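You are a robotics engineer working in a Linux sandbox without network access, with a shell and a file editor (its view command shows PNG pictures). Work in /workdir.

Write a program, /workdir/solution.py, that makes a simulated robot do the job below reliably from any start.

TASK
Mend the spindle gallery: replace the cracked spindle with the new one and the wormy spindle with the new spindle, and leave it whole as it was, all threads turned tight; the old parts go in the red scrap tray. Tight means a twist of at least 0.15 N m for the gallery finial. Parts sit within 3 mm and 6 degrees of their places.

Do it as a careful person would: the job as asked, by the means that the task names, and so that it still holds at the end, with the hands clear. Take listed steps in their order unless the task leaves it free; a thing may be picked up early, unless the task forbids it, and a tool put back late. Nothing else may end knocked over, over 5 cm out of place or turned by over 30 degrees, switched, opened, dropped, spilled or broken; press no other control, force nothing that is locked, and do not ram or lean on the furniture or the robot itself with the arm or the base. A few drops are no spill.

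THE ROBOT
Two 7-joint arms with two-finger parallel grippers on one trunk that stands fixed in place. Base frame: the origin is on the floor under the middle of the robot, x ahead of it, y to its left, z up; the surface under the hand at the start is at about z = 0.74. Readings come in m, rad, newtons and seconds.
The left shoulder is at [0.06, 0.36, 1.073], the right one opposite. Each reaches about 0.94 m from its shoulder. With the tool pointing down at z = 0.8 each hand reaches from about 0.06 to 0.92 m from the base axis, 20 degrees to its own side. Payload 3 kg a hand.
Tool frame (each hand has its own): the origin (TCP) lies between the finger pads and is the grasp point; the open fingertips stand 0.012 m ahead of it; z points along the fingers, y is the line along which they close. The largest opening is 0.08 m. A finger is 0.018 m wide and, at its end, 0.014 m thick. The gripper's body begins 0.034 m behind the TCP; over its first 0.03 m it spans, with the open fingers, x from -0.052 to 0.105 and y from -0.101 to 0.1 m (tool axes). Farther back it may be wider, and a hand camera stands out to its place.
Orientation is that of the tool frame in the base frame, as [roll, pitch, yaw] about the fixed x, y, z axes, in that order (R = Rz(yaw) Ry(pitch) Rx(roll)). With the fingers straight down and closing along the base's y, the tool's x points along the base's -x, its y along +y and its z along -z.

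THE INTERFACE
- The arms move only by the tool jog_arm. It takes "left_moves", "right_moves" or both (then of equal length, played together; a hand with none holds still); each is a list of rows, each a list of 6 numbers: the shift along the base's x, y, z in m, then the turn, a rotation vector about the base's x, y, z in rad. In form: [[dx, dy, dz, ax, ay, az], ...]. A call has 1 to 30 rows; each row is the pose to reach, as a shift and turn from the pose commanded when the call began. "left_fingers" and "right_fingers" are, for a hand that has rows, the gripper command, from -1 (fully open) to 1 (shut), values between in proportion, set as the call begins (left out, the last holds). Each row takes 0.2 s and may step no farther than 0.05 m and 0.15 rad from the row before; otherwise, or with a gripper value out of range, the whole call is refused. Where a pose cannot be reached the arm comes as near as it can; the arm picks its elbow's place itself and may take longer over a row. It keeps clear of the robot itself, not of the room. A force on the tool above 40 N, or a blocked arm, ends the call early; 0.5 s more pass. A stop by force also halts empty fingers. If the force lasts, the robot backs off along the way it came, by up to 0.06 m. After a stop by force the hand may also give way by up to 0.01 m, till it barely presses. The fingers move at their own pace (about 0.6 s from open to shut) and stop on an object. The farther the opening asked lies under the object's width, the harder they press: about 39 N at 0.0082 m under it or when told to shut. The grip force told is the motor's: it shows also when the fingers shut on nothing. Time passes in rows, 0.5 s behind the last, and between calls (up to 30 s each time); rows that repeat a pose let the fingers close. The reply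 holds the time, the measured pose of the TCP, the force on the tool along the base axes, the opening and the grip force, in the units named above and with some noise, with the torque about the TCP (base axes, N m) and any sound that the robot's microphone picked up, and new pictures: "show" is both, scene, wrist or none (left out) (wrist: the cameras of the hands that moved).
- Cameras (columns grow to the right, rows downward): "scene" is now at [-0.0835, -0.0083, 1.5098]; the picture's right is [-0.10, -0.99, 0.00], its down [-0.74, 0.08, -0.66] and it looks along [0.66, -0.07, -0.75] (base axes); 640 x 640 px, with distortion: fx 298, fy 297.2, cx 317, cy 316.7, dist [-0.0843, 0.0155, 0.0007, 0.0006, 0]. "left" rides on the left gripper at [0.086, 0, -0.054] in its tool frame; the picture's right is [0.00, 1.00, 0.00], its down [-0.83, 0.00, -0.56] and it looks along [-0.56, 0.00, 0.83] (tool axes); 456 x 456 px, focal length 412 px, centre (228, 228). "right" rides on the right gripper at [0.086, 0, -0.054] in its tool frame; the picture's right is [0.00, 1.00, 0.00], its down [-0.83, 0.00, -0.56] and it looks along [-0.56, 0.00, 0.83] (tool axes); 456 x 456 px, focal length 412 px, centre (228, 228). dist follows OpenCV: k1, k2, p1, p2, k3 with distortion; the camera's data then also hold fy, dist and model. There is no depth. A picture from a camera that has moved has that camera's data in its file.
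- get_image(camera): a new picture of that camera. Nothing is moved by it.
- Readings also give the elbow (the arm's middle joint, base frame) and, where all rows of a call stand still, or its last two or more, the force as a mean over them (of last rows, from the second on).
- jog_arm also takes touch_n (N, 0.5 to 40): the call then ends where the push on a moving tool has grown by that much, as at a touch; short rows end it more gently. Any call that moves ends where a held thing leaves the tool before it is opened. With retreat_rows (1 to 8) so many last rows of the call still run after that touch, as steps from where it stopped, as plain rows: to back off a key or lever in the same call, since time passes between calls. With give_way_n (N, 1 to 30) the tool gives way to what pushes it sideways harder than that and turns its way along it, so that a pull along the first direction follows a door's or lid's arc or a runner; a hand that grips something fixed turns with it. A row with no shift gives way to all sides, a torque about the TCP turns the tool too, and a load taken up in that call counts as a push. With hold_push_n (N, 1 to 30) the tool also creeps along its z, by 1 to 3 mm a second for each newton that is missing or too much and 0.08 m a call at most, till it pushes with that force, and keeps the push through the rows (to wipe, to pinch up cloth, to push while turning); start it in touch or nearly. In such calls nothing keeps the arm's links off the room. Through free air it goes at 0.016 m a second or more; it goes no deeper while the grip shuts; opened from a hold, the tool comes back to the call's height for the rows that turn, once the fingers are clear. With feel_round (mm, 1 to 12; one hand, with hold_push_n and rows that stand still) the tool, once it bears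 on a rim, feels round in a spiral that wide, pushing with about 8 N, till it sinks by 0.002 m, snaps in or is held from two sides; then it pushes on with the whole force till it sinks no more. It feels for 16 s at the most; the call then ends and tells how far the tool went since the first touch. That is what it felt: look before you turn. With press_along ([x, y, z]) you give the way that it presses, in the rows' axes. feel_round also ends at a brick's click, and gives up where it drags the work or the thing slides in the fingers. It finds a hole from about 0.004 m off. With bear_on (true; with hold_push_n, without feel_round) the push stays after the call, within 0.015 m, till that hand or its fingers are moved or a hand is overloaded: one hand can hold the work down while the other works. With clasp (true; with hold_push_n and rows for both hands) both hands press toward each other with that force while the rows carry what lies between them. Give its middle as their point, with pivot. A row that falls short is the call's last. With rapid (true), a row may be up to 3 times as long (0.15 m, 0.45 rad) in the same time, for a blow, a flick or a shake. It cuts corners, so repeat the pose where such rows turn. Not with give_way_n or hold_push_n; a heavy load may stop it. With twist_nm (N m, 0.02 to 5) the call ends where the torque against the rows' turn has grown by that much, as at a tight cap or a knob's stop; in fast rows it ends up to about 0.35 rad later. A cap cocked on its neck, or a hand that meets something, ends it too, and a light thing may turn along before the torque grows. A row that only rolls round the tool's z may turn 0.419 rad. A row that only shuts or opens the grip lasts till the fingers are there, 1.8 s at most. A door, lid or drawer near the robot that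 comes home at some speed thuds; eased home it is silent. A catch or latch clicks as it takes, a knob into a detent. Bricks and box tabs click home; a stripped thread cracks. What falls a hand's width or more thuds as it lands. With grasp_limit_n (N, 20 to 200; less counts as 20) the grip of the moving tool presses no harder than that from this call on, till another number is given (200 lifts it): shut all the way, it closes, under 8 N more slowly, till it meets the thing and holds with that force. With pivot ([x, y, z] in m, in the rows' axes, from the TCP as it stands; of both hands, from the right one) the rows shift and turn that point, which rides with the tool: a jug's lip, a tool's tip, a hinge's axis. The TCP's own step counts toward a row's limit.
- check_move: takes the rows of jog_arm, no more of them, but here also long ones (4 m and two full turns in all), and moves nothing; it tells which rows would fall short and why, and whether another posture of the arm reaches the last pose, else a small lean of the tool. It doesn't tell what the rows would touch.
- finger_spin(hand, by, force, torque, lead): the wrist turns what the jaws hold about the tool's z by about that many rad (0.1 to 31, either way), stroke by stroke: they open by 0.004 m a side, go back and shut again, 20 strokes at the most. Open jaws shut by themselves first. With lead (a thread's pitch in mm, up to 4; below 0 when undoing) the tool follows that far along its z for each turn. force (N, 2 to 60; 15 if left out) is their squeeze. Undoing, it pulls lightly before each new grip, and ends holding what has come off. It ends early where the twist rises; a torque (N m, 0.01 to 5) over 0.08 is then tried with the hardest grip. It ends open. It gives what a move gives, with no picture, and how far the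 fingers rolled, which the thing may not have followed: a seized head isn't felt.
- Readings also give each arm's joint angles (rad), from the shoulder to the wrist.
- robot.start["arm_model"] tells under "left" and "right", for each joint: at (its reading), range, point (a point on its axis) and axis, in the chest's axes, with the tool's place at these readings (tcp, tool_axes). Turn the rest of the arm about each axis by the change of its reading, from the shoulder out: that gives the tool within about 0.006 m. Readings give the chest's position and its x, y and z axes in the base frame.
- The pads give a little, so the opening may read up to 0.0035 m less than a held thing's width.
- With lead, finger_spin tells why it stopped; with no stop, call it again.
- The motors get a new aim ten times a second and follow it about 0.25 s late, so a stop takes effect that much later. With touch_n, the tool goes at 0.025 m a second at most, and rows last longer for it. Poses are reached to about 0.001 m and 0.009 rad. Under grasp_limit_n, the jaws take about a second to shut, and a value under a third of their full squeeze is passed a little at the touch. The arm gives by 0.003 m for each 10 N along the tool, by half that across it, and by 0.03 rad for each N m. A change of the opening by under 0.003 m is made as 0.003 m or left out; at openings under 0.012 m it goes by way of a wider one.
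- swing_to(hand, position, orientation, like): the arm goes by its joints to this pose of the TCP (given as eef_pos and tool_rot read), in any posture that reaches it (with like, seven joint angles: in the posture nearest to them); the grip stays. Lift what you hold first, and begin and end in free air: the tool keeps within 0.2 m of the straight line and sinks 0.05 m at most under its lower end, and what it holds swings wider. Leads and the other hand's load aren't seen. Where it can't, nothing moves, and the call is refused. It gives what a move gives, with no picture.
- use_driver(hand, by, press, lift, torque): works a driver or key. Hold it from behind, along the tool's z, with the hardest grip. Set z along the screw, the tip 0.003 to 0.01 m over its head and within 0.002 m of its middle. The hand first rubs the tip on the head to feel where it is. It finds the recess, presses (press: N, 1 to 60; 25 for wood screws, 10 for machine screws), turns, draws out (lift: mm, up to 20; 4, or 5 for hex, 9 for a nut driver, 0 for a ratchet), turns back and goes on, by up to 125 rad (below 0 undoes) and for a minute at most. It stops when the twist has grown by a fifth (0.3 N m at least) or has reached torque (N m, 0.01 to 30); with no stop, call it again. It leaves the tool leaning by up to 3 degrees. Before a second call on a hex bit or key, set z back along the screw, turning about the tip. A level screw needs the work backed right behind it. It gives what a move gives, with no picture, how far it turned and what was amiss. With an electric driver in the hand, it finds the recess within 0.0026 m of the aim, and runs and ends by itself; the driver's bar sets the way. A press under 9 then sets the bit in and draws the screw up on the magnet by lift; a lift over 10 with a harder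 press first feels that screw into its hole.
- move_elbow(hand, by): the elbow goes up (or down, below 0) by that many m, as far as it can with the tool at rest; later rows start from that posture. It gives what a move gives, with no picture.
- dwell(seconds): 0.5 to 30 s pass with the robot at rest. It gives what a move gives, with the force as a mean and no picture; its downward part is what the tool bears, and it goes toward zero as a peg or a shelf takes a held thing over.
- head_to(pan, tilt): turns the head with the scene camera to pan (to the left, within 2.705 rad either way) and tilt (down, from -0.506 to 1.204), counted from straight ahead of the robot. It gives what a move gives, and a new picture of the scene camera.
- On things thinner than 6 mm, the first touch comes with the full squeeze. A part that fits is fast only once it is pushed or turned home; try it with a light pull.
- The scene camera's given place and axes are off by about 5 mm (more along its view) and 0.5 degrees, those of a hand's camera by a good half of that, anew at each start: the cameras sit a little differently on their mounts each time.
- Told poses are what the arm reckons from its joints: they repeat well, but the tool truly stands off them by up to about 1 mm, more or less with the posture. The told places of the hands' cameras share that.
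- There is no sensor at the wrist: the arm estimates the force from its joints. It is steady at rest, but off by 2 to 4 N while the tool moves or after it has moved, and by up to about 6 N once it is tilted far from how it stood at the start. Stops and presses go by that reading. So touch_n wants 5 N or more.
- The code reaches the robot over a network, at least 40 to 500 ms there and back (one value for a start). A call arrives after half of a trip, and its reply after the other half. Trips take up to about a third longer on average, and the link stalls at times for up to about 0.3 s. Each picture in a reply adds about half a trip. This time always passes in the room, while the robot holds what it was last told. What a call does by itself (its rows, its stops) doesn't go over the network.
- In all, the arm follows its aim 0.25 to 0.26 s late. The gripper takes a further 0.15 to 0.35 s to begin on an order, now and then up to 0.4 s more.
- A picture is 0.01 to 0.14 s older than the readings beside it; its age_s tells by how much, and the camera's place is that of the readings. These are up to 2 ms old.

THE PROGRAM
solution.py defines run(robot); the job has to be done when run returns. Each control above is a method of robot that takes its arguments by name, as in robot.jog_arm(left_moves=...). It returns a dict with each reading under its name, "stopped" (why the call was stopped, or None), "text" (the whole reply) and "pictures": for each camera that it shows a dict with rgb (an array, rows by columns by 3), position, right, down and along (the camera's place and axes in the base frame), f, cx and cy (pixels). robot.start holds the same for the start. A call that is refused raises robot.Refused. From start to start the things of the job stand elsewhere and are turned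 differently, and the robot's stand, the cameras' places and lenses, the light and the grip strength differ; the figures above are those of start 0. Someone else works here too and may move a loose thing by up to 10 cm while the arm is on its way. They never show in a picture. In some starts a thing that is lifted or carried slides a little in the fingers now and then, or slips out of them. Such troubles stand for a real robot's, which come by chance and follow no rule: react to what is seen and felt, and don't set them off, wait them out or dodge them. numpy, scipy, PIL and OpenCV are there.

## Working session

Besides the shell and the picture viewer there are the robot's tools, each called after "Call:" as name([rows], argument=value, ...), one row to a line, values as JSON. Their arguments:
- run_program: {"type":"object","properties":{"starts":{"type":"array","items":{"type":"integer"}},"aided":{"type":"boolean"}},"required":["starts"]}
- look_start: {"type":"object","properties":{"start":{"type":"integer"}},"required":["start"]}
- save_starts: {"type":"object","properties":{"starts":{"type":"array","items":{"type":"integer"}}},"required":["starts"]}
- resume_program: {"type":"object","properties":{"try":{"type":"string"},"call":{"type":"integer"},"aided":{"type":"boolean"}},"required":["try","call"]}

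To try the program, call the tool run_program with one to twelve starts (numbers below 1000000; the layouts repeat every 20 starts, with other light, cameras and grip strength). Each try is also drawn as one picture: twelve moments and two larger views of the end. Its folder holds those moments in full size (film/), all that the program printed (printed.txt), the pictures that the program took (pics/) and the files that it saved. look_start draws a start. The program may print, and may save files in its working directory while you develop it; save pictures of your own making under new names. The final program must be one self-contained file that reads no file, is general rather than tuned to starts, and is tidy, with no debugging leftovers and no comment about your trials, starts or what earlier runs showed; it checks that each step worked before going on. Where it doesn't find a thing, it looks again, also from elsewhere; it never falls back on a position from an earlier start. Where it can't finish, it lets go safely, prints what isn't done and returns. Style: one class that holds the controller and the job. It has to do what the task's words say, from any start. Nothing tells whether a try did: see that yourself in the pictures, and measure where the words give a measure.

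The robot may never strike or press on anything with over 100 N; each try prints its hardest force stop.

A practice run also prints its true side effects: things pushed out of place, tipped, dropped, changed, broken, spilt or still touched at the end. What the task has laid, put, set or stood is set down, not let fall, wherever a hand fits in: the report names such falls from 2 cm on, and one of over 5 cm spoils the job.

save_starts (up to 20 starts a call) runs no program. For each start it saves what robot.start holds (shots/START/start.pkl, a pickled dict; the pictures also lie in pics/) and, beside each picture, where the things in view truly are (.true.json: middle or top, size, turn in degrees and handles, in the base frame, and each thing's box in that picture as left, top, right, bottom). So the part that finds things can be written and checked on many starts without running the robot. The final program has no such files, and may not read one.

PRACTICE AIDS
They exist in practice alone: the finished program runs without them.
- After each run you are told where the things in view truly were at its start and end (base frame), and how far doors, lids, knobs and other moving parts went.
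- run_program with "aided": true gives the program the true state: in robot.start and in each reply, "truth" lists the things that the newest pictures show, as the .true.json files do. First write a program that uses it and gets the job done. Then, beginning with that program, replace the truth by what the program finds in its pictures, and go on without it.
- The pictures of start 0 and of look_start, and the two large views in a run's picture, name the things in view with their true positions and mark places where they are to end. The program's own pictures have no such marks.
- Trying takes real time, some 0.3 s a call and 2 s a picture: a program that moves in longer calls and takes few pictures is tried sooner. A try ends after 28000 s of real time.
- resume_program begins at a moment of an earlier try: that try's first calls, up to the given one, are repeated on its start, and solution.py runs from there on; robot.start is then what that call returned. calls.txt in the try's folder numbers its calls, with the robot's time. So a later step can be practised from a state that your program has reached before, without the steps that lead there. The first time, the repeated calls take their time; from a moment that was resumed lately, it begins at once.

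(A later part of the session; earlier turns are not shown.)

```bash
cd /workdir && cat src/b_job.py | sed -n 420,800p
```

```text
                if T is not None:
                    if what is FINIAL and tilt(T) < 0.12:
                        T = pose(self.under(T[:3, 3], max(0.0, T[2, 3] - self.table)))
                    part.T = part.last_seen = T
                    return
        raise RuntimeError(f'the {part.name} is not to be found')

    # ------------------------------------------------------------ loose parts

    def misfit(self, part, grip):
        """How far a grip is from one with which the part can be put in its place."""
        grip = untwisted(inverse(part.shaft) @ grip)
        lean = grip_lean(grip)
        if not part.leans:
            return max(0.0, 0.55 - abs(lean))
        crossing = grip[2, 3] + grip[0, 3] / np.tan(lean) if abs(lean) > 0.15 else part.holds[0]
        return (max(0.0, part.leans[0] - lean, lean - part.leans[1])
                + 20 * max(0.0, abs(crossing - part.holds[0]) - part.slack))

    def grips(self, hand, part, T):
        """Yields the ways to grip a part at pose T, with their cost. Jaws that close askew turn it straight."""
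        shaft = T @ part.shaft
        if part is self.rail and shaft[:3, 2] @ self.base[:3, 1] * SIDE[hand] > 0:
            shaft = nudge(shaft, [0, 0, 0, np.pi, 0, 0])
        axis = shaft[:3, 2]
        yaws, leans = FULL_TURN + np.arctan2(axis[1], axis[0]), np.arange(-5, 6) * 0.15
        most_skew, most_off = 1.1 if part.what is SPINDLE else 0.2, 4 if part is self.finial else 10
        for yaw, lean, hold, back in itertools.product(yaws, leans, part.holds, (0, 3, 6, 9, 12)):
            goal = tool_pose(place(shaft, hold * UP), yaw, lean) @ at(z=-back)
            x, y, z = axis @ goal[:3, :3]
            skew = np.arcsin(min(abs(y), 1.0))
            if skew < most_skew and back * np.hypot(x, y) < most_off:
                grip = part.shaft @ tool_pose(hold * UP, 0, np.arctan2(-x, -z)) @ at(z=-back)
                blocked = any(apart(goal, B) < 0.015 and abs(goal[:3, 1] @ B[:3, 1]) > 0.9 for B in self.blocked)
                cost = (self.misfit(part, grip) + 4 * skew + 0.4 * abs(lean) + 0.02 * back + 3 * blocked
                        + 0.05 * abs(self.roll(hand, goal)) + (10 * abs(hold) if part is self.rail else 0))
                opening = min(0.08, (part.widths.max() + 0.018 * np.sin(skew)) / np.cos(skew) + 0.011)
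                yield NS(cost=cost, goal=goal, grip=grip, opening=opening)

    def plan_grip(self, hand, part, T):
        """The handiest grip on a part at pose T for which there is room, or None."""
        options = sorted(self.grips(hand, part, T), key=lambda option: option.cost)
        for margin, extra_cost in ((7 * MM, 0.5), (3 * MM, np.inf)):
            for option in options:
                if (option.cost <= options[0].cost + extra_cost
                        and self.has_room(hand, option.goal, option.opening, margin)
                        and self.can_visit(hand, option.goal)):
                    return option
        return None

    def shoves(self, part, T):
        """Yields ways to shove a part at pose T into the open: the place of the fingertips, and their shift."""
        things, shoves, radius = self.obstacles(), [], part.widths[0] / 2
        spots = place(T @ part.shaft, np.outer(np.linspace(part.holds.min(), part.holds.max(), 5), UP))
        ways = [(spot, spot, turn(UP * angle) @ X * 0.01) for spot in spots for angle in FULL_TURN[::2]]
        if part is self.rail:
            first, *_, last = sorted(spots, key=lambda spot: -SIDE[self.holder] * spot[1])
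            ways.append((last + 0.012 * unit(last - first), first, 0.02 * unit((first - last) * [1, 1, 0])))
        for spot, freed, step in ways:
            low, high = (gaps(freed + np.outer(range(6), step) + z * UP, things) for z in (0.0, 0.12))
            gain = np.minimum(high, 0.14) + 0.5 * np.minimum(low, 0.03)
            gain = (gain - gain[0]) * np.cumprod(low >= min(low[0], radius) - 2 * MM)
            if gain.max() > 0.004:
                shoves.append((gain.max() * (1 if spot is freed else 4), spot, step * gain.argmax()))
        for _, spot, shift in sorted(shoves, key=lambda shove: -shove[0]):
            for lift, back in itertools.product((-6 * MM, 3 * MM, 6 * MM), (8 * MM, 13 * MM, 19 * MM)):
                yield spot - (radius + back) * unit(shift) + lift * UP, shift + (back - 0.01) * unit(shift)

    def plan_shove(self, hand, part, T):
        """The tool pose from which the shut fingers shove a part at pose T into the open, and their shift."""
        tips, leans = skin(fingers(0.0), 5 * MM), (0.0, 0.15, 0.3, 0.38, 0.46, 0.54, -0.3, -0.6)
        turns = [tool_pose((0, 0, 0), yaw, lean) @ at(z=-FINGERTIP) for lean in leans for yaw in FULL_TURN]
        turns = [raised(R, -place(R, tips)[:, 2].min()) for R in turns]
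        outlines = np.vstack([place(R, skin(HAND + fingers(0.0), 0.05)) for R in turns])
        for point, shift in self.shoves(part, T):
            roomy = gaps(point + outlines, self.obstacles()).reshape(len(turns), -1).min(1) > 0
            for start in (pose(point) @ R for R in itertools.compress(turns, roomy)):
                if gaps(place(start, tips), [(part.what.solids, T)]).min() > MM and self.has_room(hand, start, 0.0):
                    share = max(itertools.takewhile(lambda k: self.has_room(hand, pose(k * shift) @ start, 0.0),
                                                    np.linspace(0.125, 1, 8)), default=0)
                    if share > 0.3 and self.can_visit(hand, start):
                        return start, share * shift
        raise RuntimeError(f'there is no getting at the {part.name} where it lies')

    def shove_clear(self, hand, part, T):
        start, shift = self.plan_shove(hand, part, T)
        self.set_jaws(hand, 0.0)
        self.travel(hand, raised(start, 0.04))
        self.come_down(hand, start)
        self.jog(hand, pose(shift + MM * UP) @ self.tool(hand), 0.004, touch_n=8)
        self.move(hand, raised(self.tool(hand), 0.05))

    def pick_up(self, hand, part):
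        """Grips and lifts a part that lies loose, shoving it into the open first if need be."""
        for _ in range(4):
            if part.T is None:
                self.find(hand, part)
            T, part.T = part.T, None
            self.park(hand)
            plan = self.plan_grip(hand, part, T)
            if plan:
                break
            self.shove_clear(hand, part, T)
        else:
            raise RuntimeError(f'the {part.name} does not come into the open')
        self.set_jaws(hand, plan.opening)
        view = covered(self.look_from(hand, raised(plan.goal, 0.05)), self.obstacles())
        found = fit([view], part.what, T, np.repeat([2 * MM, 0.02], 3), 10)
        if found.support < 0.35 or found.contrast < 0.15:
            raise RuntimeError(f'the {part.name} is no longer where it was seen')
        goal = pose((place(found.T @ inverse(T), plan.goal[:3, 3]) - plan.goal[:3, 3]) * [1, 1, 0]) @ plan.goal
        touched = self.come_down(hand, goal)
        short = self.tool(hand)[2, 3] - goal[2, 3]
        if short > 5 * MM:
            self.blocked.append(goal)
            raise RuntimeError(f'the {hand} hand does not get down to the {part.name}')
        self.settle(hand, raised(goal, short + MM if touched else 0))
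        self.grasp(hand, part, plan.grip @ inverse(goal) @ self.tool(hand))
        self.move(hand, raised(self.tool(hand), 0.03), 0.005, touch_n=20)

    def hold(self, hand, part):
        """Sees to it that the hand holds the part so that it can be put in its place, changing the grip if need be."""
        for _ in range(4):
            if not self.load[hand]:
                self.pick_up(hand, part)
            if self.misfit(part, part.grip) < 0.05 and abs(part.width - part.widths[0]) < 3 * MM:
                return
            if not (part is self.finial and self.stand_finial_up(hand)):
                self.lay_aside(hand)
        raise RuntimeError(f'the {part.name} cannot be brought into a proper grip')

    def is_bare(self, points):
        """Whether the last views of the table show nothing but its even top under these points."""
        points, seen = self.under(points), False
        for view in self.table_views:
            pixels = project(view, points[in_sight(view, points)])
            if len(pixels) > 0.8 * len(points):
                shade, seen = sample(view.rgb, pixels).sum(1), True
                if sample(view.tints['plain'], pixels).mean() < 0.9 or shade.std() > 0.2 * shade.mean():
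                    return False
        return seen

    def work_spot(self):
        """The spot on the table in front of the gallery, round which parts are set down."""
        return place(self.base, np.array([-120, 0, TABLE_Z]) * MM)

    def way_to_lay(self, part, yaw):
        """How the held finial or spindle is set on the work spot in a way that it can rest, and then gripped better."""
        lean, spot = grip_lean(part.grip), self.work_spot()
        tip = np.pi / 2 if part.what is SPINDLE else FINIAL_LYING if abs(lean) > 1.0 else 0.0
        T = tool_pose(spot, yaw, np.clip(lean - np.sign(lean) * tip, -0.75, 0.42))
        body = place(T @ inverse(part.grip), skin(part.what.solids))
        T = raised(T, self.table + MM - np.vstack([body, place(T, skin(fingers(part.width + 0.013)))])[:, 2].min())
        rest = pose(self.under((T @ inverse(part.grip))[:3, 3], 0.01 if tip else 0.0),
                    turn(UP * (yaw + np.pi * (tip * lean < 0))) @ turn(Y * tip))
        again = rest @ tool_pose(part.holds[0] * UP, 0, max(tip - 0.6, 0.0)) @ at(z=-9)
        low = np.vstack([place(T, HAND_SKIN), place(again, HAND_SKIN)])
        return NS(poses=(T, again), body=body, ground=(body[::12, None] + lattice(0.012, 0.012)).reshape(-1, 3),
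                  low=low[low[:, 2] < self.table + 0.042][::4])

    def free_place(self, hand):
        """A tool pose that sets the load on bare table, if possible with room to grip it properly afterwards."""
        spot, things, shifts = self.work_spot(), self.obstacles(), lattice(0.26, 0.02)
        ahead, sideways = (shifts @ self.base[:3, :2]).T
        shifts = shifts[(np.abs(ahead) < 0.11) & (sideways * SIDE[hand] > -0.11)]
        shifts = shifts[gaps(spot + shifts, things) > 0.025]
        cost = 0.1 * np.linalg.norm(shifts, axis=1) - np.minimum(gaps(spot + shifts, things), 0.045)
        ways = [self.way_to_lay(self.load[hand], yaw)
                for yaw in sorted(FULL_TURN, key=lambda yaw: abs(self.roll(hand, tool_pose(spot, yaw))))]
        for margin, count in ((0.01, 2), (0.003, 2), (0.003, 1)):
            for shift, way in itertools.product(shifts[np.argsort(cost)], ways):
                poses, low = [pose(shift) @ T for T in way.poses[:count]], way.low + shift
                if (gaps(way.body + shift, things).min() > margin + 0.005
                        and all(self.has_room(hand, T, 0.04, margin) for T in poses)
                        and self.is_bare(np.vstack([way.ground + shift, low[gaps(low, things) > 0.035]]))
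                        and self.can_visit(hand, poses[0])):
                    return poses[0]
        raise RuntimeError(f'there is no free place for the {self.load[hand].name}')

    def beside_gallery(self, height):
        """Where the rail waits."""
        return self.base @ at(0, 550 * SIDE[self.holder], height)

    def set_down(self, hand, goal):
        """Lowers the load until it meets its support, which it does at about the goal, and lets go."""
        if not self.come_down(hand, raised(goal, 0.015), 0.027):
            raise RuntimeError(f'the {self.load[hand].name} did not meet its support')
        self.release(hand)

    def lay_aside(self, hand):
        """Sets the load down on the table. A rail that is held on edge is then tipped over on to its face."""
        part = self.load[hand]
        goal = self.beside_gallery(TABLE_Z + 7) @ part.grip if part is self.rail else self.free_place(hand)
        self.travel(hand, raised(goal, 0.04))
        self.set_down(hand, goal)
        if part is self.rail and part.width < part.widths[0]:
            self.set_jaws(hand, 0.08)
            self.move(hand, pose(self.under(self.tool(hand)[:3, 3], 0.036), goal[:3, :3]))
            self.jog(hand, self.tool(hand) @ at(y=55), 0.005, touch_n=10)
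        self.move(hand, raised(self.tool(hand), 0.05), 0.015)

    def stand_finial_up(self, hand):
        """Stands a finial that is held from the side on the rail, where the hand can lean. Tells whether it did."""
        grip, lean = self.finial.grip, grip_lean(self.finial.grip)
        if not (self.rail.home and 0.7 < abs(lean) < 1.8):
            return False
        for y, yaw in itertools.product((77, -77), (0.0, 0.15, -0.15)):
            spot = self.base @ at(0, y * SIDE[hand], FINIAL_Z + 7)
            yaw += heading(spot) + np.pi * (lean < 0)
            goal = tool_pose(spot[:3, 3], yaw, np.clip(lean, -1.25, 1.25))
            goal[:3, 3] += spot[:3, 3] - (goal @ inverse(grip))[:3, 3]
            over = tool_pose(goal[:3, 3] + 0.05 * UP, yaw)
            if self.has_room(hand, raised(goal, 0.008), 0.04) and self.can_visit(hand, over, goal):
                self.travel(hand, over)
                self.move(hand, raised(goal, 0.04), 0.025)
                self.set_down(hand, goal)
                self.move(hand, raised(self.tool(hand), 0.06), 0.015)
                self.move(hand, raised(over, 0.02))
                return True
        return False

    # ------------------------------------------------------------ getting to know the place

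    def survey(self):
        """Finds the gallery, the stand and the tray with the head camera, and shares out the work."""
        for hand in SIDE:
            self.park(hand)
        for pan, tilt_down in ((0.0, 0.8), (0.4, 0.9), (-0.4, 0.9), (0.0, 0.6)):
            self.call('head_to', pan=pan, tilt=tilt_down)
            view = self.look('scene')
            ahead = pose([0.65, pan, TABLE_HEIGHT]) @ at(z=-TABLE_Z)
            found = locate(view, gallery(), ahead, 0.45, np.linspace(-1.4, 1.4, 17))
            if found.support > 0.5 and found.contrast > 0.35:
                break
        else:
            raise RuntimeError('the gallery is not to be found')
        self.base = found.T
        around = pose(place(self.base, UP * TABLE_Z * MM))
        self.stand = locate(view, stand(), around, 0.4, HALF_TURN, avoid=[(BOARD, self.base)]).T
        self.tray = locate(view, TRAY, around, 0.45, HALF_TURN, avoid=[(BOARD, self.base)]).T
        hands = sorted(SIDE, key=lambda hand: SIDE[hand] * (self.stand[1, 3] - self.base[1, 3]))
        if not self.in_reach(hands[0], self.base @ at(z=FINIAL_Z + 60) @ self.FINIAL_GRIP):
            hands.reverse()
        self.holder, self.fitter = hands
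        self.rail.shaft = pose(R=np.array([-UP, X * SIDE[self.holder], -Y * SIDE[self.holder]]).T)

    def feel_height(self, hand):
        """How high the gallery stands, from a touch on its rail with the fingertips."""
        self.set_jaws(hand, 0.012)
        spot = self.base @ tool_pose(np.array([0, 77 * SIDE[hand], FINIAL_Z + FINGERTIP]) * MM)
        self.travel(hand, raised(spot, 0.012))
        if not self.jog(hand, raised(spot, -0.009), 0.001, touch_n=6):
            raise RuntimeError(f'the {hand} hand does not feel the rail')
        height = self.tool(hand)[2, 3] - (FINIAL_Z + FINGERTIP) * MM
        self.move(hand, raised(self.tool(hand), 0.04))
        self.set_jaws(hand, 0.08)
        return height

    def calibrate(self, hand, poses):
        """Finds how the hand's camera sits on its mount, from views of the gallery at these tool poses."""
        for yaw in (0.0, 0.3, -0.3):
            overview = self.look_at_gallery(hand, (0, 0, 80), 0.42, yaw, 0.2)
            found = locate(overview, self.gallery(), self.base, 0.06, (-0.08, 0, 0.08))
            if found.support > 0.35 and found.contrast > 0.25:
                break
        else:
            raise RuntimeError(f'the {hand} hand does not see the gallery')
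        self.base = found.T
        views = [overview] + [self.look_from(hand, self.base @ T) for T in poses]
        rough = fit([tinted(view, 'teal') for view in views], self.gallery(), self.base,
                    [8 * MM, 8 * MM, 3 * MM, 0.002, 0.002, 0.02], 30, mount=self.mount[hand])
        self.base = upright(rough.T)
        self.base[2, 3] = self.feel_height(hand)
        found = max((fit(views, self.gallery(), self.base, [3 * MM, 3 * MM, 0.05 * MM, 0.002, 0.002, 0.01], reach,
                         mount=rough.mount) for reach in (8, 14)), key=lambda f: f.support)
        if found.support < 0.6:
            raise RuntimeError(f'the views of the {hand} hand do not agree')
        self.mount[hand], self.base = found.mount, upright(found.T)
        self.table = self.base[2, 3] + TABLE_Z * MM
        for view in views:
            view.eye = nudge(view.told, found.mount)
        return views

    def rate_spindles(self, hand, yaw=0.0):
        """For each slot, the blemishes of its spindle and whether that stands in its place."""
        rating = {}
        for y in (-77, 77):
            view = self.look_at_gallery(hand, (0, y, 68), 0.25, yaw, 0.5)
            base = self.measure_base([view])
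            view = covered(view, self.obstacles('teal'))
            for slot in (slot for slot in SLOTS if slot * y > 0):
                seat = base @ at(0, slot, SLOT_Z)
                found = fit([view], SPINDLE, seat, [MM, MM, 2 * MM, 0.03, 0.03, 0])
                rating[slot] = blemishes(view, seat)
                rating[slot].seated = found.support > 0.4 and apart(found.T, seat) < 4 * MM
        return rating

    def examine(self):
        """Readies the hand that changes the spindles, and finds the slots of the cracked and the wormy one."""
        hand = self.fitter
        self.calibrate(hand, [viewpoint(np.array(point) * MM, distance, yaw * SIDE[hand], lean)
                              for point, distance, yaw, lean in (((0, 0, 110), 0.22, 1.0, -0.2),
                                                                 ((0, 0, 110), 0.22, -1.0, 0.0),
                                                                 ((0, 50, 90), 0.2, 0.0, 0.6),
                                                                 ((0, -50, 90), 0.2, 0.0, 0.6))])
        worst = {slot: NS(share=0.0, length=0.0) for slot in SLOTS}
        for yaw in (0.0, 0.5, -0.5):
            for slot, seen in self.rate_spindles(hand, yaw).items():
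                worst[slot] = max(worst[slot], seen, key=lambda b: b.share)
            order = sorted(SLOTS, key=lambda slot: -worst[slot].share)
            if worst[order[1]].share > 0.015 + 2 * worst[order[2]].share:
                break
        else:
            raise RuntimeError('the damaged spindles cannot be told from the sound ones')
        self.seek_stand(hand)
        self.park(hand)
        return sorted(order[:2], key=lambda slot: -worst[slot].length)

    def round_poses(self, hand, T):
        """Tool poses over T, a quarter turn apart, across the range of the wrist."""
        middle = self.bearing(hand, T) - SIDE[hand] * np.pi / 4
        return [tool_pose(T[:3, 3], middle + SIDE[hand] * k * np.pi / 2) for k in (1.5, 0.5, -0.5, -1.5)]

    def prepare(self):
        """Readies the hand that takes the gallery apart, and looks over the table for a place for the finial."""
        hand = self.holder
        over = self.round_poses(hand, self.base @ at(z=FINIAL_Z + 75))
        self.calibrate(hand, [viewpoint(UP * 0.09, 0.24, lean=0.5)] + [inverse(self.base) @ T for T in over])
        self.seek_tray(hand)
        self.look_round(hand, self.work_spot())

    # ------------------------------------------------------------ the finial

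    def track_finial(self):
        """Looks for a finial that has got away; it may be on its stud after all."""
        finial = self.finial
        if not finial.home and not self.load[self.holder] and finial.T is None:
            self.find(self.holder, finial)
            off = finial.T[:3, 3] - self.stud[:3, 3]
            if np.hypot(*off[:2]) < 8 * MM and off[2] > -0.01 and tilt(finial.T) < 0.25:
                finial.home, finial.T = True, None

    def look_over_middle(self):
        """Views of the middle of the gallery from all round."""
        hand = self.holder
        self.set_jaws(hand, 0.05)
        return [self.look_from(hand, T) for T in self.round_poses(hand, self.base @ at(z=FINIAL_Z + 55))]

    def hover_over_finial(self):
        """Measures where the finial stands on its stud, and stays above it."""
        hand = self.holder
        self.park(hand)
        views = self.look_over_middle()
        seat = upright(self.measure_base(views) @ at(z=FINIAL_Z))
        found = max((fit(views, FINIAL, raised(seat, z * MM), [2 * MM, 2 * MM, MM, 0, 0, 0]) for z in (0, 3, 6)),
                    key=merit)
        self.stud = raised(found.T, seat[2, 3] - found.T[2, 3])
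        if found.support < 0.35 or found.contrast < 0.3:
            self.finial.home, self.finial.last_seen, self.stud = False, seat, seat
            raise RuntimeError('the finial is not to be seen on its stud')
        self.set_jaws(hand, 0.04)
        self.travel(hand, self.round_poses(hand, raised(self.stud, 0.05))[2])

    def centre_on_finial(self):
        """Brings the open jaws round the finial on its stud, and returns how high it stands over the rail."""
        hand, view = self.holder, self.look(self.holder)
        found = max((fit([view], FINIAL, raised(self.stud, z * MM), [0.5 * MM, 0.5 * MM, 2 * MM, 0.01, 0.01, 0])
                     for z in (0, 2, 4, 6)), key=merit)
        if found.support < 0.35 or found.contrast < 0.3:
            self.set_jaws(hand, 0.04)
            raise RuntimeError('the finial is not where it was measured')
        height = found.T[2, 3] - self.stud[2, 3]
        centre = self.stud[:3, 3] + UP * np.clip(height + 12.5 * MM, 14 * MM, 19 * MM)
        goal = tool_pose(centre, tool_yaw(self.tool(hand)))
        if apart(goal, self.tool(hand)) > 0.01:
            self.move(hand, goal, 0.01, touch_n=10)
        self.settle(hand, goal)
        return height

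    def unscrew_finial(self):
        self.hover_over_finial()
```

```bash
cd /workdir && cat src/b_job.py | sed -n 800,1170p
```

```text
        self.hover_over_finial()
        before = -np.inf
        for _ in range(10):
            height = self.centre_on_finial()
            if height > 4.5 * MM and height - before < 1.2 * MM and self.draw_finial_off():
                return
            before = height
            stopped = self.call('finger_spin', hand=self.holder, by=-31, force=30, torque=0.6, lead=-1.0)
            if 'come off' in (stopped or '') and self.draw_finial_off():
                return
        raise RuntimeError('the finial does not come off')

    def lift_finial(self):
        """Lifts the held finial a little and tells whether the gallery stayed behind; if not, sets it down again."""
        hand, start = self.holder, self.tool(self.holder)
        caught = self.jog(hand, raised(start, 0.007), 0.002, touch_n=20)
        view, seat = self.past_load(hand, self.look(hand)), self.base @ at(z=RAIL_Z)
        rail = max((fit([view], RAIL, raised(seat, z), [1.5 * MM, 1.5 * MM, MM, 0.002, 0.002, 0.006], 10)
                    for z in (0, 0.005)), key=lambda f: f.support)
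        if not caught and rail.support > 0.4 and rail.T[2, 3] - seat[2, 3] < 3 * MM:
            self.move(hand, raised(start, 0.02), 0.005, touch_n=10)
            return True
        self.jog(hand, raised(start, -0.01), 0.0015, touch_n=6)
        return False

    def draw_finial_off(self):
        self.grasp(self.holder, self.finial, self.FINIAL_GRIP)
        if self.lift_finial():
            return True
        self.release(self.holder)
        self.finial.home = True
        return False

    def remove_finial(self):
        self.track_finial()
        if self.finial.home:
            self.unscrew_finial()
        self.hold(self.holder, self.finial)
        self.lay_aside(self.holder)
        self.finial.T = pose(self.under(self.finial.last_seen[:3, 3]))

    def measure_stud(self):
        """Measures from all round where the finial has to sit, and sees that the rail lies in its place."""
        views = self.look_over_middle()
        base = self.measure_base(views)
        rail = fit(views, RAIL, base @ at(z=RAIL_Z), [MM, MM, 3 * MM, 0.02, 0.02, 0.005], 10)
        if rail.support < 0.4 or apart(rail.T, base @ at(z=RAIL_Z)) > 2.5 * MM:
            self.rail.home = False
            raise RuntimeError('the rail does not lie in its place')
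        found = fit(views, thing('gold', [STUD], screens=rail_shapes(RAIL_Z)[0]), base, [MM, MM, 0.2 * MM, 0, 0, 0], 4)
        self.stud = upright(found.T @ at(z=FINIAL_Z))

    def start_finial(self):
        """Sets the finial on top of its stud. The touch tells how far it has slid down, the picture the rest."""
        hand, finial = self.holder, self.finial
        top = raised(self.stud, STUD_LENGTH * MM)
        for _ in range(4):
            self.hold(hand, finial)
            self.travel(hand, raised(top, 0.025) @ finial.grip)
            self.settle(hand, raised(top, 0.008) @ finial.grip)
            for _ in range(2):
                touched = self.jog(hand, raised(self.tool(hand), -0.014), 0.0015, touch_n=5)
                if not touched or self.held(hand)[2, 3] < top[2, 3] + 0.3 * MM:
                    break
            view, tool = self.look(hand), self.tool(hand)
            resting = raised(self.held(hand), top[2, 3] - self.held(hand)[2, 3])
            rough = fit([tinted(view, 'gold')], FINIAL, resting, [4 * MM, 0.3 * MM, 0.1 * MM, 0, 0.05, 0], 24, tool)
            found = fit([view], FINIAL, rough.T, [2 * MM, 0.3 * MM, 0.1 * MM, 0, 0.03, 0], 4, tool)
            seen = touched and found.contrast > 0.3
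            if seen:
                finial.grip = inverse(found.T) @ tool
            if (seen and apart(found.T, top) < 4 * MM and tilt(found.T) < 0.08) or not self.lift_finial():
                self.load[hand], finial.home = None, True
                return
        raise RuntimeError('the finial does not come to sit on its stud')

    def turn_finial_hard(self, hand):
        """A short stroke with a firm grip, whose slipping limits the twist. Tells whether the finial resisted it."""
        middle = self.bearing(hand, self.tool(hand)) - SIDE[hand] * np.pi / 4
        centre, yaw = self.tool(hand)[:3, 3], middle + np.clip(self.roll(hand, self.tool(hand)), -1.0, 1.5)
        for lead in (0.4, 0.2):
            self.move(hand, tool_pose(centre, yaw + lead))
        self.set_jaws(hand, 0.0, grasp_limit_n=32)
        resisted = self.jog(hand, tool_pose(centre, yaw - 0.2), twist_nm=self.TIGHT_TWIST, turn_step=0.03)
        self.jog(hand, tool_pose(centre, tool_yaw(self.tool(hand)) - 0.45))
        self.set_jaws(hand, 0.04)
        return bool(resisted)

    def refit_finial(self):
        hand, was_down = self.holder, False
        self.track_finial()
        if self.finial.home:
            self.hover_over_finial()
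            self.centre_on_finial()
        else:
            self.seek_tray(hand)
            self.start_finial()
        for _ in range(9):
            stopped = self.call('finger_spin', hand=hand, by=31, force=15, torque=0.3, lead=1.0)
            down = self.centre_on_finial() < 2.2 * MM
            if down and (stopped or was_down) and self.turn_finial_hard(hand):
                self.move(hand, raised(self.tool(hand), 0.05))
                return
            was_down = down
        raise RuntimeError('the finial does not turn tight')

    # ------------------------------------------------------------ the rail

    def remove_rail(self):
        hand, rail = self.holder, self.rail
        if rail.home:
            grip = rail.shaft @ tool_pose(lean=np.pi / 2) @ at(z=-3)
            self.park(hand)
            self.set_jaws(hand, 0.05)
            view = self.look_from(hand, self.base @ at(z=RAIL_Z + 45) @ grip)
            found = fit([view], RAIL, self.base @ at(z=RAIL_Z), [1.5 * MM, 1.5 * MM, 0.5 * MM, 0, 0, 0.005])
            if found.support < 0.45:
                raise RuntimeError('the rail is not to be seen on the gallery')
            self.move(hand, found.T @ grip, 0.01, touch_n=10)
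            self.settle(hand, found.T @ grip)
            self.grasp(hand, rail, grip)
            self.move(hand, raised(self.tool(hand), 0.03), 0.005, touch_n=15)
        self.hold(hand, rail)
        self.travel(hand, self.beside_gallery(RAIL_Z) @ rail.grip, strict=False)
        self.jog(hand, self.beside_gallery(TABLE_Z + 45) @ rail.grip, 0.01, touch_n=8)

    def lower_rail(self):
        hand, rail = self.holder, self.rail
        self.hold(hand, rail)
        for x, y in self.NUDGES:
            views = []
            for back in (45, 0):
                self.travel(hand, self.base @ at(-back, 0, RAIL_Z + 48) @ rail.grip, strict=False)
                views.append(self.look_past_load(hand))
            seat = self.measure_base(views) @ at(x, y, RAIL_Z)
            self.settle(hand, raised(seat, 0.024) @ rail.grip)
            self.jog(hand, raised(self.tool(hand), -0.028), 0.003, touch_n=8)
            if self.held(hand)[2, 3] - seat[2, 3] < 4 * MM:
                self.release(hand)
                rail.home = True
                self.move(hand, raised(self.tool(hand), 0.05))
                return
            self.move(hand, raised(seat, 0.04) @ rail.grip, 0.01)
        raise RuntimeError('the rail does not go down over its pins')

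    def refit_rail(self):
        if not self.rail.home:
            self.lower_rail()
        self.measure_stud()

    # ------------------------------------------------------------ the spindles

    def stance(self, stops, grips):
        """One of the grips on an upright spindle, turned round it if need be, that serves at all the stops.

        The first that serves is taken, but a later one if the step keeps failing.
        """
        serving, tips = [], skin(fingers(0.02), 3 * MM)
        for yaw, grip in itertools.product((0.0, 0.12, -0.12, 0.3, -0.3, 0.6, -0.6), grips):
            grip = pose(R=turn(UP * yaw)) @ grip
            if (all(gaps(place(T @ grip, HAND_SKIN), self.obstacles()).min() > 2 * MM
                    and gaps(place(T @ grip, tips), self.obstacles('teal')).min() > 0 for T in stops)
                    and self.can_visit(self.fitter, *(T @ grip for T in stops))):
                serving.append(grip)
                if len(serving) >= self.setbacks:
                    break
        if not serving:
            raise RuntimeError('the hand has no room at the spindle, or does not reach it')
        return serving[-1]

    def draw_spindle(self, part, T, stop, leans):
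        """Grips the spindle that stands at pose T by its upper collar, ready to take it to the stop."""
        hand = self.fitter
        self.park(hand)
        grip = self.stance([T, stop], [tool_pose(part.holds[0] * UP, 0, lean) for lean in leans])
        self.set_jaws(hand, 0.034)
        view = self.look_from(hand, raised(T @ grip @ at(z=-35), 0.015))
        found = locate(view, SPINDLE, T, 0.006, spread=(2 * MM, 2 * MM, 0.5 * MM, 0.01, 0.01, 0))
        if found.support < 0.4:
            raise RuntimeError(f'the {part.name} is not to be seen in its place')
        goal = pose(place(found.T, grip[:3, 3]), T[:3, :3] @ grip[:3, :3])
        self.move(hand, goal, 0.01, touch_n=10)
        self.settle(hand, goal)
        self.grasp(hand, part, grip)

    def porch(self, slot):
        """Where a spindle is carried in front of its slot, clear of the gallery."""
        return self.base @ at(-100, 0.7 * slot, SLOT_Z + 26)

    def tray_pose(self, hand):
        """The tool pose that lays the held spindle in the tray, as level as may be and with its foot on the floor."""
        grip, axis = self.load[hand].grip, np.linspace(-11, 102, 8)[:, None] * UP * MM
        others = [(SPINDLE.solids, T) for T in self.scrap]
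        for tip in min(abs(grip_lean(grip)) + 0.55, np.pi / 2) - np.arange(4) * 0.15:
            level, options = at(x=-43) @ pose(R=turn(Y * tip) @ turn(-UP * np.arctan2(grip[1, 2], grip[0, 2]))), []
            level = raised(level, max(9.5 * MM, -place(level @ grip, skin(fingers(0.032)))[:, 2].min()))
            for yaw, x, y in itertools.product(FULL_TURN, (-26, -13, 0, 13, 26), (-40, -20, 0, 20, 40)):
                rest = at(x, y, TRAY_FLOOR) @ pose(R=turn(UP * yaw)) @ level
                margin = (TRAY.solids[0].high - 3 * MM - np.abs(place(rest, axis)))[:, :2].min()
                T = self.tray @ rest @ grip
                if margin > 0.015 and self.in_reach(hand, T) and self.in_reach(hand, raised(T, 0.17)):
                    room = gaps(self.under(place(self.tray @ rest, axis), 0.014), others).min()
                    rolled = abs(self.roll(hand, T) - self.roll(hand, self.tool(hand)))
                    clear = self.clearance(raised(T, 0.004), 0.032)
                    if clear > 3 * MM:
                        options.append((min(margin, 0.025) + 2 * min(room, 0.016) + 5 * min(clear, 0.008)
                                        - 0.004 * rolled, T))
            for _, T in sorted(options, key=lambda option: -option[0])[:40]:
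                if self.can_visit(hand, T):
                    return T
        raise RuntimeError('the tray is out of reach')

    def lay_in_tray(self):
        hand = self.fitter
        self.measure_load(hand, self.look(hand))
        goal = self.tray_pose(hand)
        self.travel(hand, raised(goal, 0.05))
        self.come_down(hand, goal)
        view = self.past_load(hand, self.look(hand))
        floor = place(self.held(hand), np.outer([-11, 20, 50, 80], UP * MM))[:, None] + lattice(0.012, 0.004)
        floor = self.under(floor.reshape(-1, 3), TRAY_FLOOR * MM)
        pixels = project(view, floor[in_sight(view, floor)])
        if apart(self.tool(hand), goal) > 0.022 or sample(view.tints['plain'], pixels).sum() > 0.1 * len(pixels):
            raise RuntimeError('the tray is no longer where it was seen')
        self.release(hand)
        self.move(hand, raised(self.tool(hand), 0.05), 0.015)

    def scrap_spindle(self, part, slot):
        hand = self.fitter
        self.seek_tray(hand)
        if part.home:
            self.seek_stand(hand)
            self.draw_spindle(part, self.base @ at(0, slot, SLOT_Z), self.porch(slot), (0.7, 0.55, 0.3))
            self.filled.remove(slot)
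            self.move(hand, raised(self.tool(hand), 0.02), 0.005, touch_n=30)
            self.travel(hand, self.porch(slot) @ part.grip)
        for _ in range(3):
            if self.load[hand]:
                self.lay_in_tray()
                self.seek_tray(hand)
            if len(self.scrap) > self.scrapped:
                self.scrapped += 1
                return
            self.pick_up(hand, part)
        raise RuntimeError(f'the {part.name} does not stay in the tray')

    def insert_spindle(self, slot):
        hand, over = self.fitter, self.base @ at(0, slot, SLOT_Z + 26)
        part = self.load[hand]
        part.grip = self.stance([self.porch(slot), over, self.base @ at(0, slot, SLOT_Z)], [untwisted(part.grip)])
        for T in (self.porch(slot), over):
            self.travel(hand, T @ part.grip)
        for x, y in self.NUDGES:
            for height in (18, 14):
                hole = place(self.measure_base([self.look_past_load(hand)]), np.array([x, slot + y, SLOT_Z]) * MM)
                seat = pose(hole, turn(UP * (tool_yaw(self.tool(hand)) - tool_yaw(part.grip))))
                self.settle(hand, raised(seat, height * MM) @ part.grip, place(inverse(part.grip), -11 * MM * UP))
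            self.jog(hand, raised(self.tool(hand), -0.017), 0.002, touch_n=5)
            if self.held(hand)[2, 3] - hole[2] < 4 * MM:
                self.release(hand)
                self.filled.append(slot)
                self.move(hand, raised(self.tool(hand) @ at(z=-35), 0.015), 0.015)
                return
            self.move(hand, raised(self.tool(hand), 0.008))
        raise RuntimeError(f'the {part.name} does not go into its hole')

    def fit_spindle(self, part, slot):
        hand = self.fitter
        if part.home:
            self.park(hand)
            self.seek_stand(hand)
            hole = min(self.stocked, key=lambda y: apart(self.stand @ at(0, y), self.porch(slot)))
            T = pose(place(self.stand, np.array([0, hole, STAND_Z]) * MM), self.base[:3, :3])
            self.draw_spindle(part, T, self.base @ at(0, slot, SLOT_Z), (0.4, 0.55, 0.25))
            self.stocked.remove(hole)
            self.move(hand, raised(self.tool(hand), 0.02), 0.005, touch_n=30)
        if slot not in self.filled:
            self.hold(hand, part)
            self.insert_spindle(slot)

    def check_spindles(self):
        """Sees that a spindle stands in each slot, and puts back any that does not."""
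        hand = self.fitter
        self.set_jaws(hand, 0.08)
        for slot, seen in self.rate_spindles(hand).items():
            if not seen.seated and not self.rate_spindles(hand, 0.4)[slot].seated:
                part = make_spindle('spindle')
                part.home, part.last_seen = False, self.base @ at(0, slot, SLOT_Z)
                self.filled = [other for other in self.filled if other != slot]
                self.persist(hand, self.fit_spindle, part, slot)
        self.park(hand)

    # ------------------------------------------------------------ the job

    def persist(self, hand, step, *arguments):
        """Does a step; after a setback, gets the hand clear and takes the step up again."""
        for attempt in range(6):
            self.setbacks = attempt
            try:
                if attempt and hand:
                    self.jog(hand, raised(self.tool(hand), 0.03), 0.01, touch_n=20)
                return step(*arguments)
            except (RuntimeError, ValueError, self.robot.Refused) as setback:
                print(f'Setback: {setback}.')
        raise RuntimeError('too many setbacks in one step')

    def replace_spindle(self, old, slot):
        try:
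            self.persist(self.fitter, self.scrap_spindle, old, slot)
            self.undone.remove(f'the {old.name} is not in the tray')
        except RuntimeError:
            if old.home or self.load[self.fitter]:
                raise
        self.persist(self.fitter, self.fit_spindle, make_spindle('new spindle'), slot)
        self.undone.remove(f'the {old.name} is not replaced')

    def inspect(self):
        """A last look at the mended gallery."""
        self.set_jaws(self.holder, 0.08)
        for slot, seen in self.rate_spindles(self.holder).items():
            if not seen.seated or seen.share > 0.02:
                self.undone.append(f'the spindle {slot} mm from the middle does not look sound')
        self.park(self.holder)

    def mend(self):
        self.persist(None, self.survey)
        slots = self.persist(self.fitter, self.examine)
        self.persist(self.holder, self.prepare)
        self.undone.append('the finial is not tight')
        self.persist(self.holder, self.remove_finial)
        self.undone.append('the top rail is not back on')
        self.persist(self.holder, self.remove_rail)
        for old, slot in zip(self.old, slots):
            self.replace_spindle(old, slot)
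        self.persist(self.fitter, self.check_spindles)
        self.persist(self.holder, self.refit_rail)
        self.undone.remove('the top rail is not back on')
        self.persist(self.holder, self.refit_finial)
        self.undone.remove('the finial is not tight')
        self.persist(self.holder, self.inspect)

    def let_go(self):
        """Sets down what the hands hold, if need be right where they are, and gets them clear."""
        for hand in SIDE:
            with suppress(RuntimeError, self.robot.Refused):
                if self.load[hand]:
                    self.lay_aside(hand)
            with suppress(RuntimeError, self.robot.Refused):
                if self.load[hand]:
                    self.come_down(hand, raised(self.tool(hand), self.table + 0.015 - self.tool(hand)[2, 3]))
                    self.release(hand)
            with suppress(RuntimeError, self.robot.Refused):
                self.set_jaws(hand, 0.05)
                self.park(hand)

    def run(self):
        try:
            self.mend()
        except Exception as trouble:
            print(f'Giving up: {trouble}.')
            self.let_go()
        print('Not done: ' + '; '.join(self.undone) + '.' if self.undone else 'The gallery is mended.')


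def run(robot):
    GalleryMender(robot).run()
```

```bash
cd /workdir && cat dev/sh.sh; cat dev/x_finial.py; grep -n -i "setback\|giving" runs/030_start61/log.txt | head -20; wc -l runs/030_start61/log.txt; ls runs/030_start61
```

```text
#!/bin/bash
# sh.sh run from to [keep]
sed -n "$2,$3p" runs/*$1/log.txt | python3 -c "
import sys,re
for l in sys.stdin:
    l=l.rstrip()
    if ' pic ' in l:
        a,_,b=l.partition('|'); l=a+'|'+';'.join(x for x in b.split(';') if re.search(sys.argv[1],x))
    l=re.sub(r' q \[.*?\]','',l); l=re.sub(r'(?<![0-9])0\.','.',l).replace('  ',' ').replace('jog_ ','').replace(\"'\",'').replace('the force on the tool changed by as much as was asked; the commanded pose now lies on the','touch')
    print(l[:${5:-200}])
" "${4:-finial}"

_persist = GalleryMender.persist
def _p(self, hand, step, *a):
    STATE.step = step.__name__
    return _persist(self, hand, step, *a)
GalleryMender.persist = _p
def _short_job(self):
    self.persist(None, self.survey)
    self.persist(self.fitter, self.examine)
    self.persist(self.holder, self.prepare)
    self.persist(self.holder, self.remove_finial)
    self.persist(self.holder, self.refit_rail)
    self.persist(self.holder, self.refit_finial)
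    self.undone = []
_mend = _short_job
_run = run
def run(robot):
    rng = np.random.default_rng(int(np.asarray(robot.start['pictures']['scene']['rgb']).sum()))
    plan = {'remove_finial': [rng.uniform(0.09, 0.22)], 'refit_finial': [rng.uniform(0.06, 0.25)]}
    print('plan', {str(k): round(v[0], 2) for k, v in plan.items()})
    STATE.drop = lambda part: plan.get(STATE.step)
    _run(robot)
985:    raise RuntimeError('too many setbacks in one step')
986:RuntimeError: too many setbacks in one step
994 runs/030_start61/log.txt
calls.txt
film
film.png
log.txt
pics
printed.txt
solution.py
```

```bash
cd /workdir && grep -n -v " pic \|jog_\|check_\|get_i" runs/030_start61/log.txt | cut -c1-200 | head -120; cat runs/030_start61/printed.txt
```

```text
1: > survey
2:  > park left
4:     #2 5.4s swin l n0 {'position': [0.42, 0.41, 1.1], 'orientation': [3.141592653589793, 0.0, 3.141592653589793], 'like': [0.6, -0.75, -0.6, 2.55, -0.45, 1.27, 0.3]} -> [0.4197, 0.41, 1.1004] [3.14
5:  > park right
7:     #4 9.0s swin r n0 {'position': [0.42, -0.41, 1.1], 'orientation': [3.141592653589793, 0.0, 3.141592653589793], 'like': [0.6, -0.75, -0.6, 2.55, -0.45, 1.27, 0.3]} -> [0.4205, -0.4103, 1.0998] [
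8:    #5 10.3s head r n0 {'pan': 0.0, 'tilt': 0.8} -> [0.42, -0.4101, 1.1001] [-3.14, 0.0, 3.138] F [0.1, 0.2, -0.2] Tz 0.03 o 0.08 0.1 q [0.6, -0.8, -0.6, 2.6, -0.4, 1.3, 0.3]
10:  < locate <[ 0.6684 -0.0521  0.752 ] h0.3 t0.0> s0.84 c0.62
11:  < locate <[0.5124 0.1076 0.74  ] h-1.4 t0.0> s0.83 c0.49
12:  < locate <[ 0.5112 -0.1564  0.74  ] h5.7 t0.0> s1.00 c0.98
13: > examine
14:  > calibrate left [4]
17:   < locate <[ 0.6703 -0.0574  0.752 ] h-0.1 t0.0> s0.77 c0.58
29:      fit teal <[ 0.6695 -0.0544  0.751 ] h0.0 t0.1> s0.57 c0.66
30:   > feel_height left
38:   < feel_height 0.7525
39:      fit teal <[ 0.6699 -0.0543  0.7525] h0.1 t0.1> s0.84 c0.67
40:      fit teal <[ 0.6699 -0.0543  0.7525] h0.1 t0.1> s0.84 c0.67
41:  < mount [ 0.0004 -0.0016  0.0025 -0.0039  0.0051 -0.001 ] <[ 0.6699 -0.0543  0.7525] h0.1 t0.0>
42:  > rate_spindles left 0.0000
47:   > measure_base [1]
48:       fit teal <[ 0.67   -0.0543  0.7528] h0.0 t0.1> s0.93 c0.75
49:       fit teal <[ 0.67   -0.0543  0.7527] h0.0 t0.1> s0.92 c0.75
50:       fit teal <[ 0.6699 -0.0543  0.7528] h0.1 t0.1> s0.92 c0.75
51:       fit teal <[ 0.67   -0.0543  0.7528] h0.0 t0.1> s0.93 c0.75
52:       fit teal <[ 0.67   -0.0543  0.7528] h0.1 t0.1> s0.92 c0.75
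53:   < measure_base <[ 0.67   -0.0543  0.7528] h0.0 t0.1>
54:      fit wood <[ 0.67   -0.1563  0.7747] h0.0 t0.3> s0.98 c0.88
55:      fit wood <[ 0.67   -0.1063  0.7747] h0.0 t0.4> s0.91 c0.86
60:   > measure_base [1]
61:       fit teal <[ 0.67   -0.0544  0.7525] h0.1 t0.0> s0.93 c0.73
62:       fit teal <[ 0.6701 -0.0544  0.7525] h0.1 t0.0> s0.93 c0.73
63:       fit teal <[ 0.6699 -0.0544  0.7525] h0.0 t0.0> s0.93 c0.73
64:       fit teal <[ 0.67   -0.0544  0.7525] h0.1 t0.0> s0.93 c0.73
65:       fit teal <[ 0.67   -0.0544  0.7525] h0.1 t0.0> s0.93 c0.73
66:   < measure_base <[ 0.6699 -0.0544  0.7525] h0.0 t0.0>
67:      fit wood <[ 0.6699 -0.0024  0.7746] h0.0 t0.4> s0.96 c0.97
68:      fit wood <[0.6698 0.0476 0.7746] h0.0 t0.4> s0.97 c0.98
69:  < {-102: '0.000/0/True', -52: '0.087/6/True', 52: '0.000/0/True', 102: '0.171/42/True'}
70:  > seek_stand left
71:   > seek left stand of the new spindles wood <[0.5124 0.1076 0.74  ] h-1.4 t0.0> [-3.1416 -2.8798 -2.618  -2.3562 -2.0944 -1.8326 -1.5708 -1.309  -1.0472 -0.7854 -0.5236 -0.2618  0.      0.2618  0
75:    < locate <[0.5148 0.1056 0.7405] h180.0 t0.0> s0.90 c0.50
76:   < seek <[0.5148 0.1056 0.7405] h180.0 t0.0>
77:  > park left
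79: < examine [102, -52]
80: > prepare
81:  > calibrate right [5]
84:   < locate <[ 0.6704 -0.0559  0.7525] h0.0 t0.0> s0.74 c0.53
95:      fit teal <[ 0.6698 -0.0561  0.7517] h-0.1 t0.1> s0.49 c0.61
96:   > feel_height right
104:   < feel_height 0.7522
105:      fit teal <[ 0.6699 -0.0561  0.7522] h0.0 t0.1> s0.88 c0.61
106:      fit teal <[ 0.6699 -0.0561  0.7522] h0.0 t0.1> s0.88 c0.61
107:  < mount [-0.001   0.0005  0.0038  0.0025  0.0008 -0.0013] <[ 0.6699 -0.0561  0.7522] h0.0 t0.0>
108:  > seek_tray right
109:   > seek right scrap tray red <[ 0.5112 -0.1564  0.74  ] h5.7 t0.0> [-1.5708 -1.309  -1.0472 -0.7854 -0.5236 -0.2618  0.      0.2618  0.5236  0.7854  1.0472  1.309 ]
113:    < locate <[ 0.5123 -0.161   0.7402] h5.9 t0.0> s0.70 c0.99
114:   < seek <[ 0.5123 -0.161   0.7402] h5.9 t0.0>
115:  < scrap []
116:  > look_round right [ 0.5499 -0.0561  0.7402]
117:   > park right
119:      #62 111.1s swin r n0 {'position': [0.42, -0.41, 1.1], 'orientation': [3.141592653589793, 0.0, 3.141592653589793], 'like': [0.6, -0.75, -0.6, 2.55, -0.45, 1.27, 0.3]} -> [0.4203, -0.4092, 1.1
129:  < look_round [4]
130: > remove_finial
131:  > track_finial
132:  > unscrew_finial
133:   > hover_over_finial
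134:    > park right
136:       #73 129.9s swin r n0 {'position': [0.42, -0.41, 1.1], 'orientation': [3.141592653589793, 0.0, 3.141592653589793], 'like': [0.6, -0.75, -0.6, 2.55, -0.45, 1.27, 0.3]} -> [0.4201, -0.4103, 1.
137:    > look_over_middle
154:    < look_over_middle [4]
155:    > measure_base [4]
156:        fit teal <[ 0.6701 -0.056   0.7523] h0.0 t0.1> s0.86 c0.63
157:        fit teal <[ 0.6701 -0.056   0.7523] h0.0 t0.1> s0.86 c0.63
158:        fit teal <[ 0.6701 -0.056   0.7523] h0.0 t0.1> s0.86 c0.63
159:        fit teal <[ 0.6701 -0.056   0.7523] h0.0 t0.1> s0.86 c0.63
160:        fit teal <[ 0.6701 -0.056   0.7523] h0.0 t0.1> s0.86 c0.63
161:    < measure_base <[ 0.6701 -0.056   0.7523] h0.0 t0.1>
162:       fit gold <[ 0.6703 -0.0559  0.8768] h0.0 t0.0> s0.82 c0.61
163:       fit gold <[ 0.6703 -0.0559  0.8768] h0.0 t0.0> s0.83 c0.61
164:       fit gold <[ 0.6706 -0.0559  0.8816] h0.0 t0.0> s0.26 c0.35
169:   > centre_on_finial
171:       fit gold <[ 0.6704 -0.0558  0.8765] h0.0 t0.2> s0.74 c0.72
172:       fit gold <[ 0.6704 -0.0558  0.8766] h0.0 t0.2> s0.76 c0.71
173:       fit gold <[ 0.6702 -0.0559  0.8805] h0.0 t0.1> s0.22 c0.42
174:       fit gold <[ 0.6705 -0.0558  0.8815] h0.0 t0.0> s0.24 c0.41
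177:   < centre_on_finial 0.0004
178:     #97 228.3s fing r n0 {'by': -31, 'force': 30, 'torque': 0.6, 'lead': -1.0} -> [0.669, -0.0558, 0.8933] [-3.141, 0.005, 0.988] F [-1.1, -0.4, 0.5] Tz -0.02 o 0.0386 0.1 q [-0.1, 0.7, 0.7, 1.6,
179:   > centre_on_finial
181:       fit gold <[ 0.6702 -0.0558  0.8764] h0.0 t0.1> s0.32 c0.46
182:       fit gold <[ 0.6702 -0.0557  0.8789] h0.0 t0.1> s0.51 c0.59
183:       fit gold <[ 0.6699 -0.0557  0.8802] h0.0 t0.1> s0.75 c0.64
184:       fit gold <[ 0.6702 -0.0557  0.8822] h0.0 t0.1> s0.32 c0.55
187:   < centre_on_finial 0.0039
188:     #101 304.7s fing r n0 {'by': -31, 'force': 30, 'torque': 0.6, 'lead': -1.0} -> [0.6689, -0.056, 0.8957] [3.14, 0.004, 0.983] F [-1.9, -0.7, 0.2] Tz -0.1 o 0.0384 0.1 q [-0.1, 0.8, 0.7, 1.6, -
189:   > centre_on_finial
191:       fit gold <[ 0.6701 -0.0558  0.8757] h0.0 t0.1> s0.31 c0.16
192:       fit gold <[ 0.6705 -0.0561  0.879 ] h0.0 t0.1> s0.29 c0.32
193:       fit gold <[ 0.67   -0.0557  0.8807] h0.0 t0.0> s0.33 c0.46
194:       fit gold <[ 0.6697 -0.0555  0.8829] h0.0 t0.1> s0.66 c0.63
200:   < centre_on_finial 0.0066
201:     #108 368.0s fing r n0 {'by': -31, 'force': 30, 'torque': 0.6, 'lead': -1.0} -> [0.6687, -0.0556, 0.9023] [3.138, 0.006, 0.981] F [1.9, 0.9, -1.7] Tz -0.15 o 0.0243 32.4 q [-0.2, 0.8, 0.8, 1.6
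202:   > draw_finial_off
203:    > grasp right finial <[0.    0.    0.014] h180.0 t180.0>
205:    > lift_finial
208:        fit teal <[ 0.6689 -0.0562  0.8693] h0.0 t0.0> s0.88 c0.64
209:        fit teal <[ 0.6703 -0.0555  0.8734] h-0.0 t0.0> s0.52 c0.38
211:    < lift_finial True
212:   < draw_finial_off True
213:  > hold right finial
214:  > lay_aside right
215:   > free_place right
216:   < free_place <[ 0.5301 -0.0161  0.7552] h-105.0 t180.0>
217:   DROP finial <[ 0.6088 -0.0389  0.8787] h166.3 t0.2>
219:     #118 381.4s dwel r n0 {'seconds': 1.0} -> [0.5845, -0.0315, 0.8821] [3.14, 0.0, -0.733] F [1.8, 0.5, 0.3] Tz -0.02 o 0.0 22.7 q [0.1, 0.5, 0.5, 1.9, -0.4, 0.8, -1.6]
220:   XX lay_aside the finial slipped out of the right hand
222: > remove_finial
223:  > track_finial
224:   > find right finial
225:    > look_round right [ 0.5845 -0.0315  0.7402]
226:     > park right
plan {'remove_finial': 0.1, 'refit_finial': 0.15}
Setback: the finial slipped out of the right hand.
Setback: the finial does not come into the open.
Setback: the finial did not meet its support.
Setback: the finial did not meet its support.
Setback: there is no getting at the finial where it lies.
Setback: there is no getting at the finial where it lies.
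Giving up: too many setbacks in one step.
Not done: the cracked spindle is not in the tray; the cracked spindle is not replaced; the wormy spindle is not in the tray; the wormy spindle is not replaced.
```

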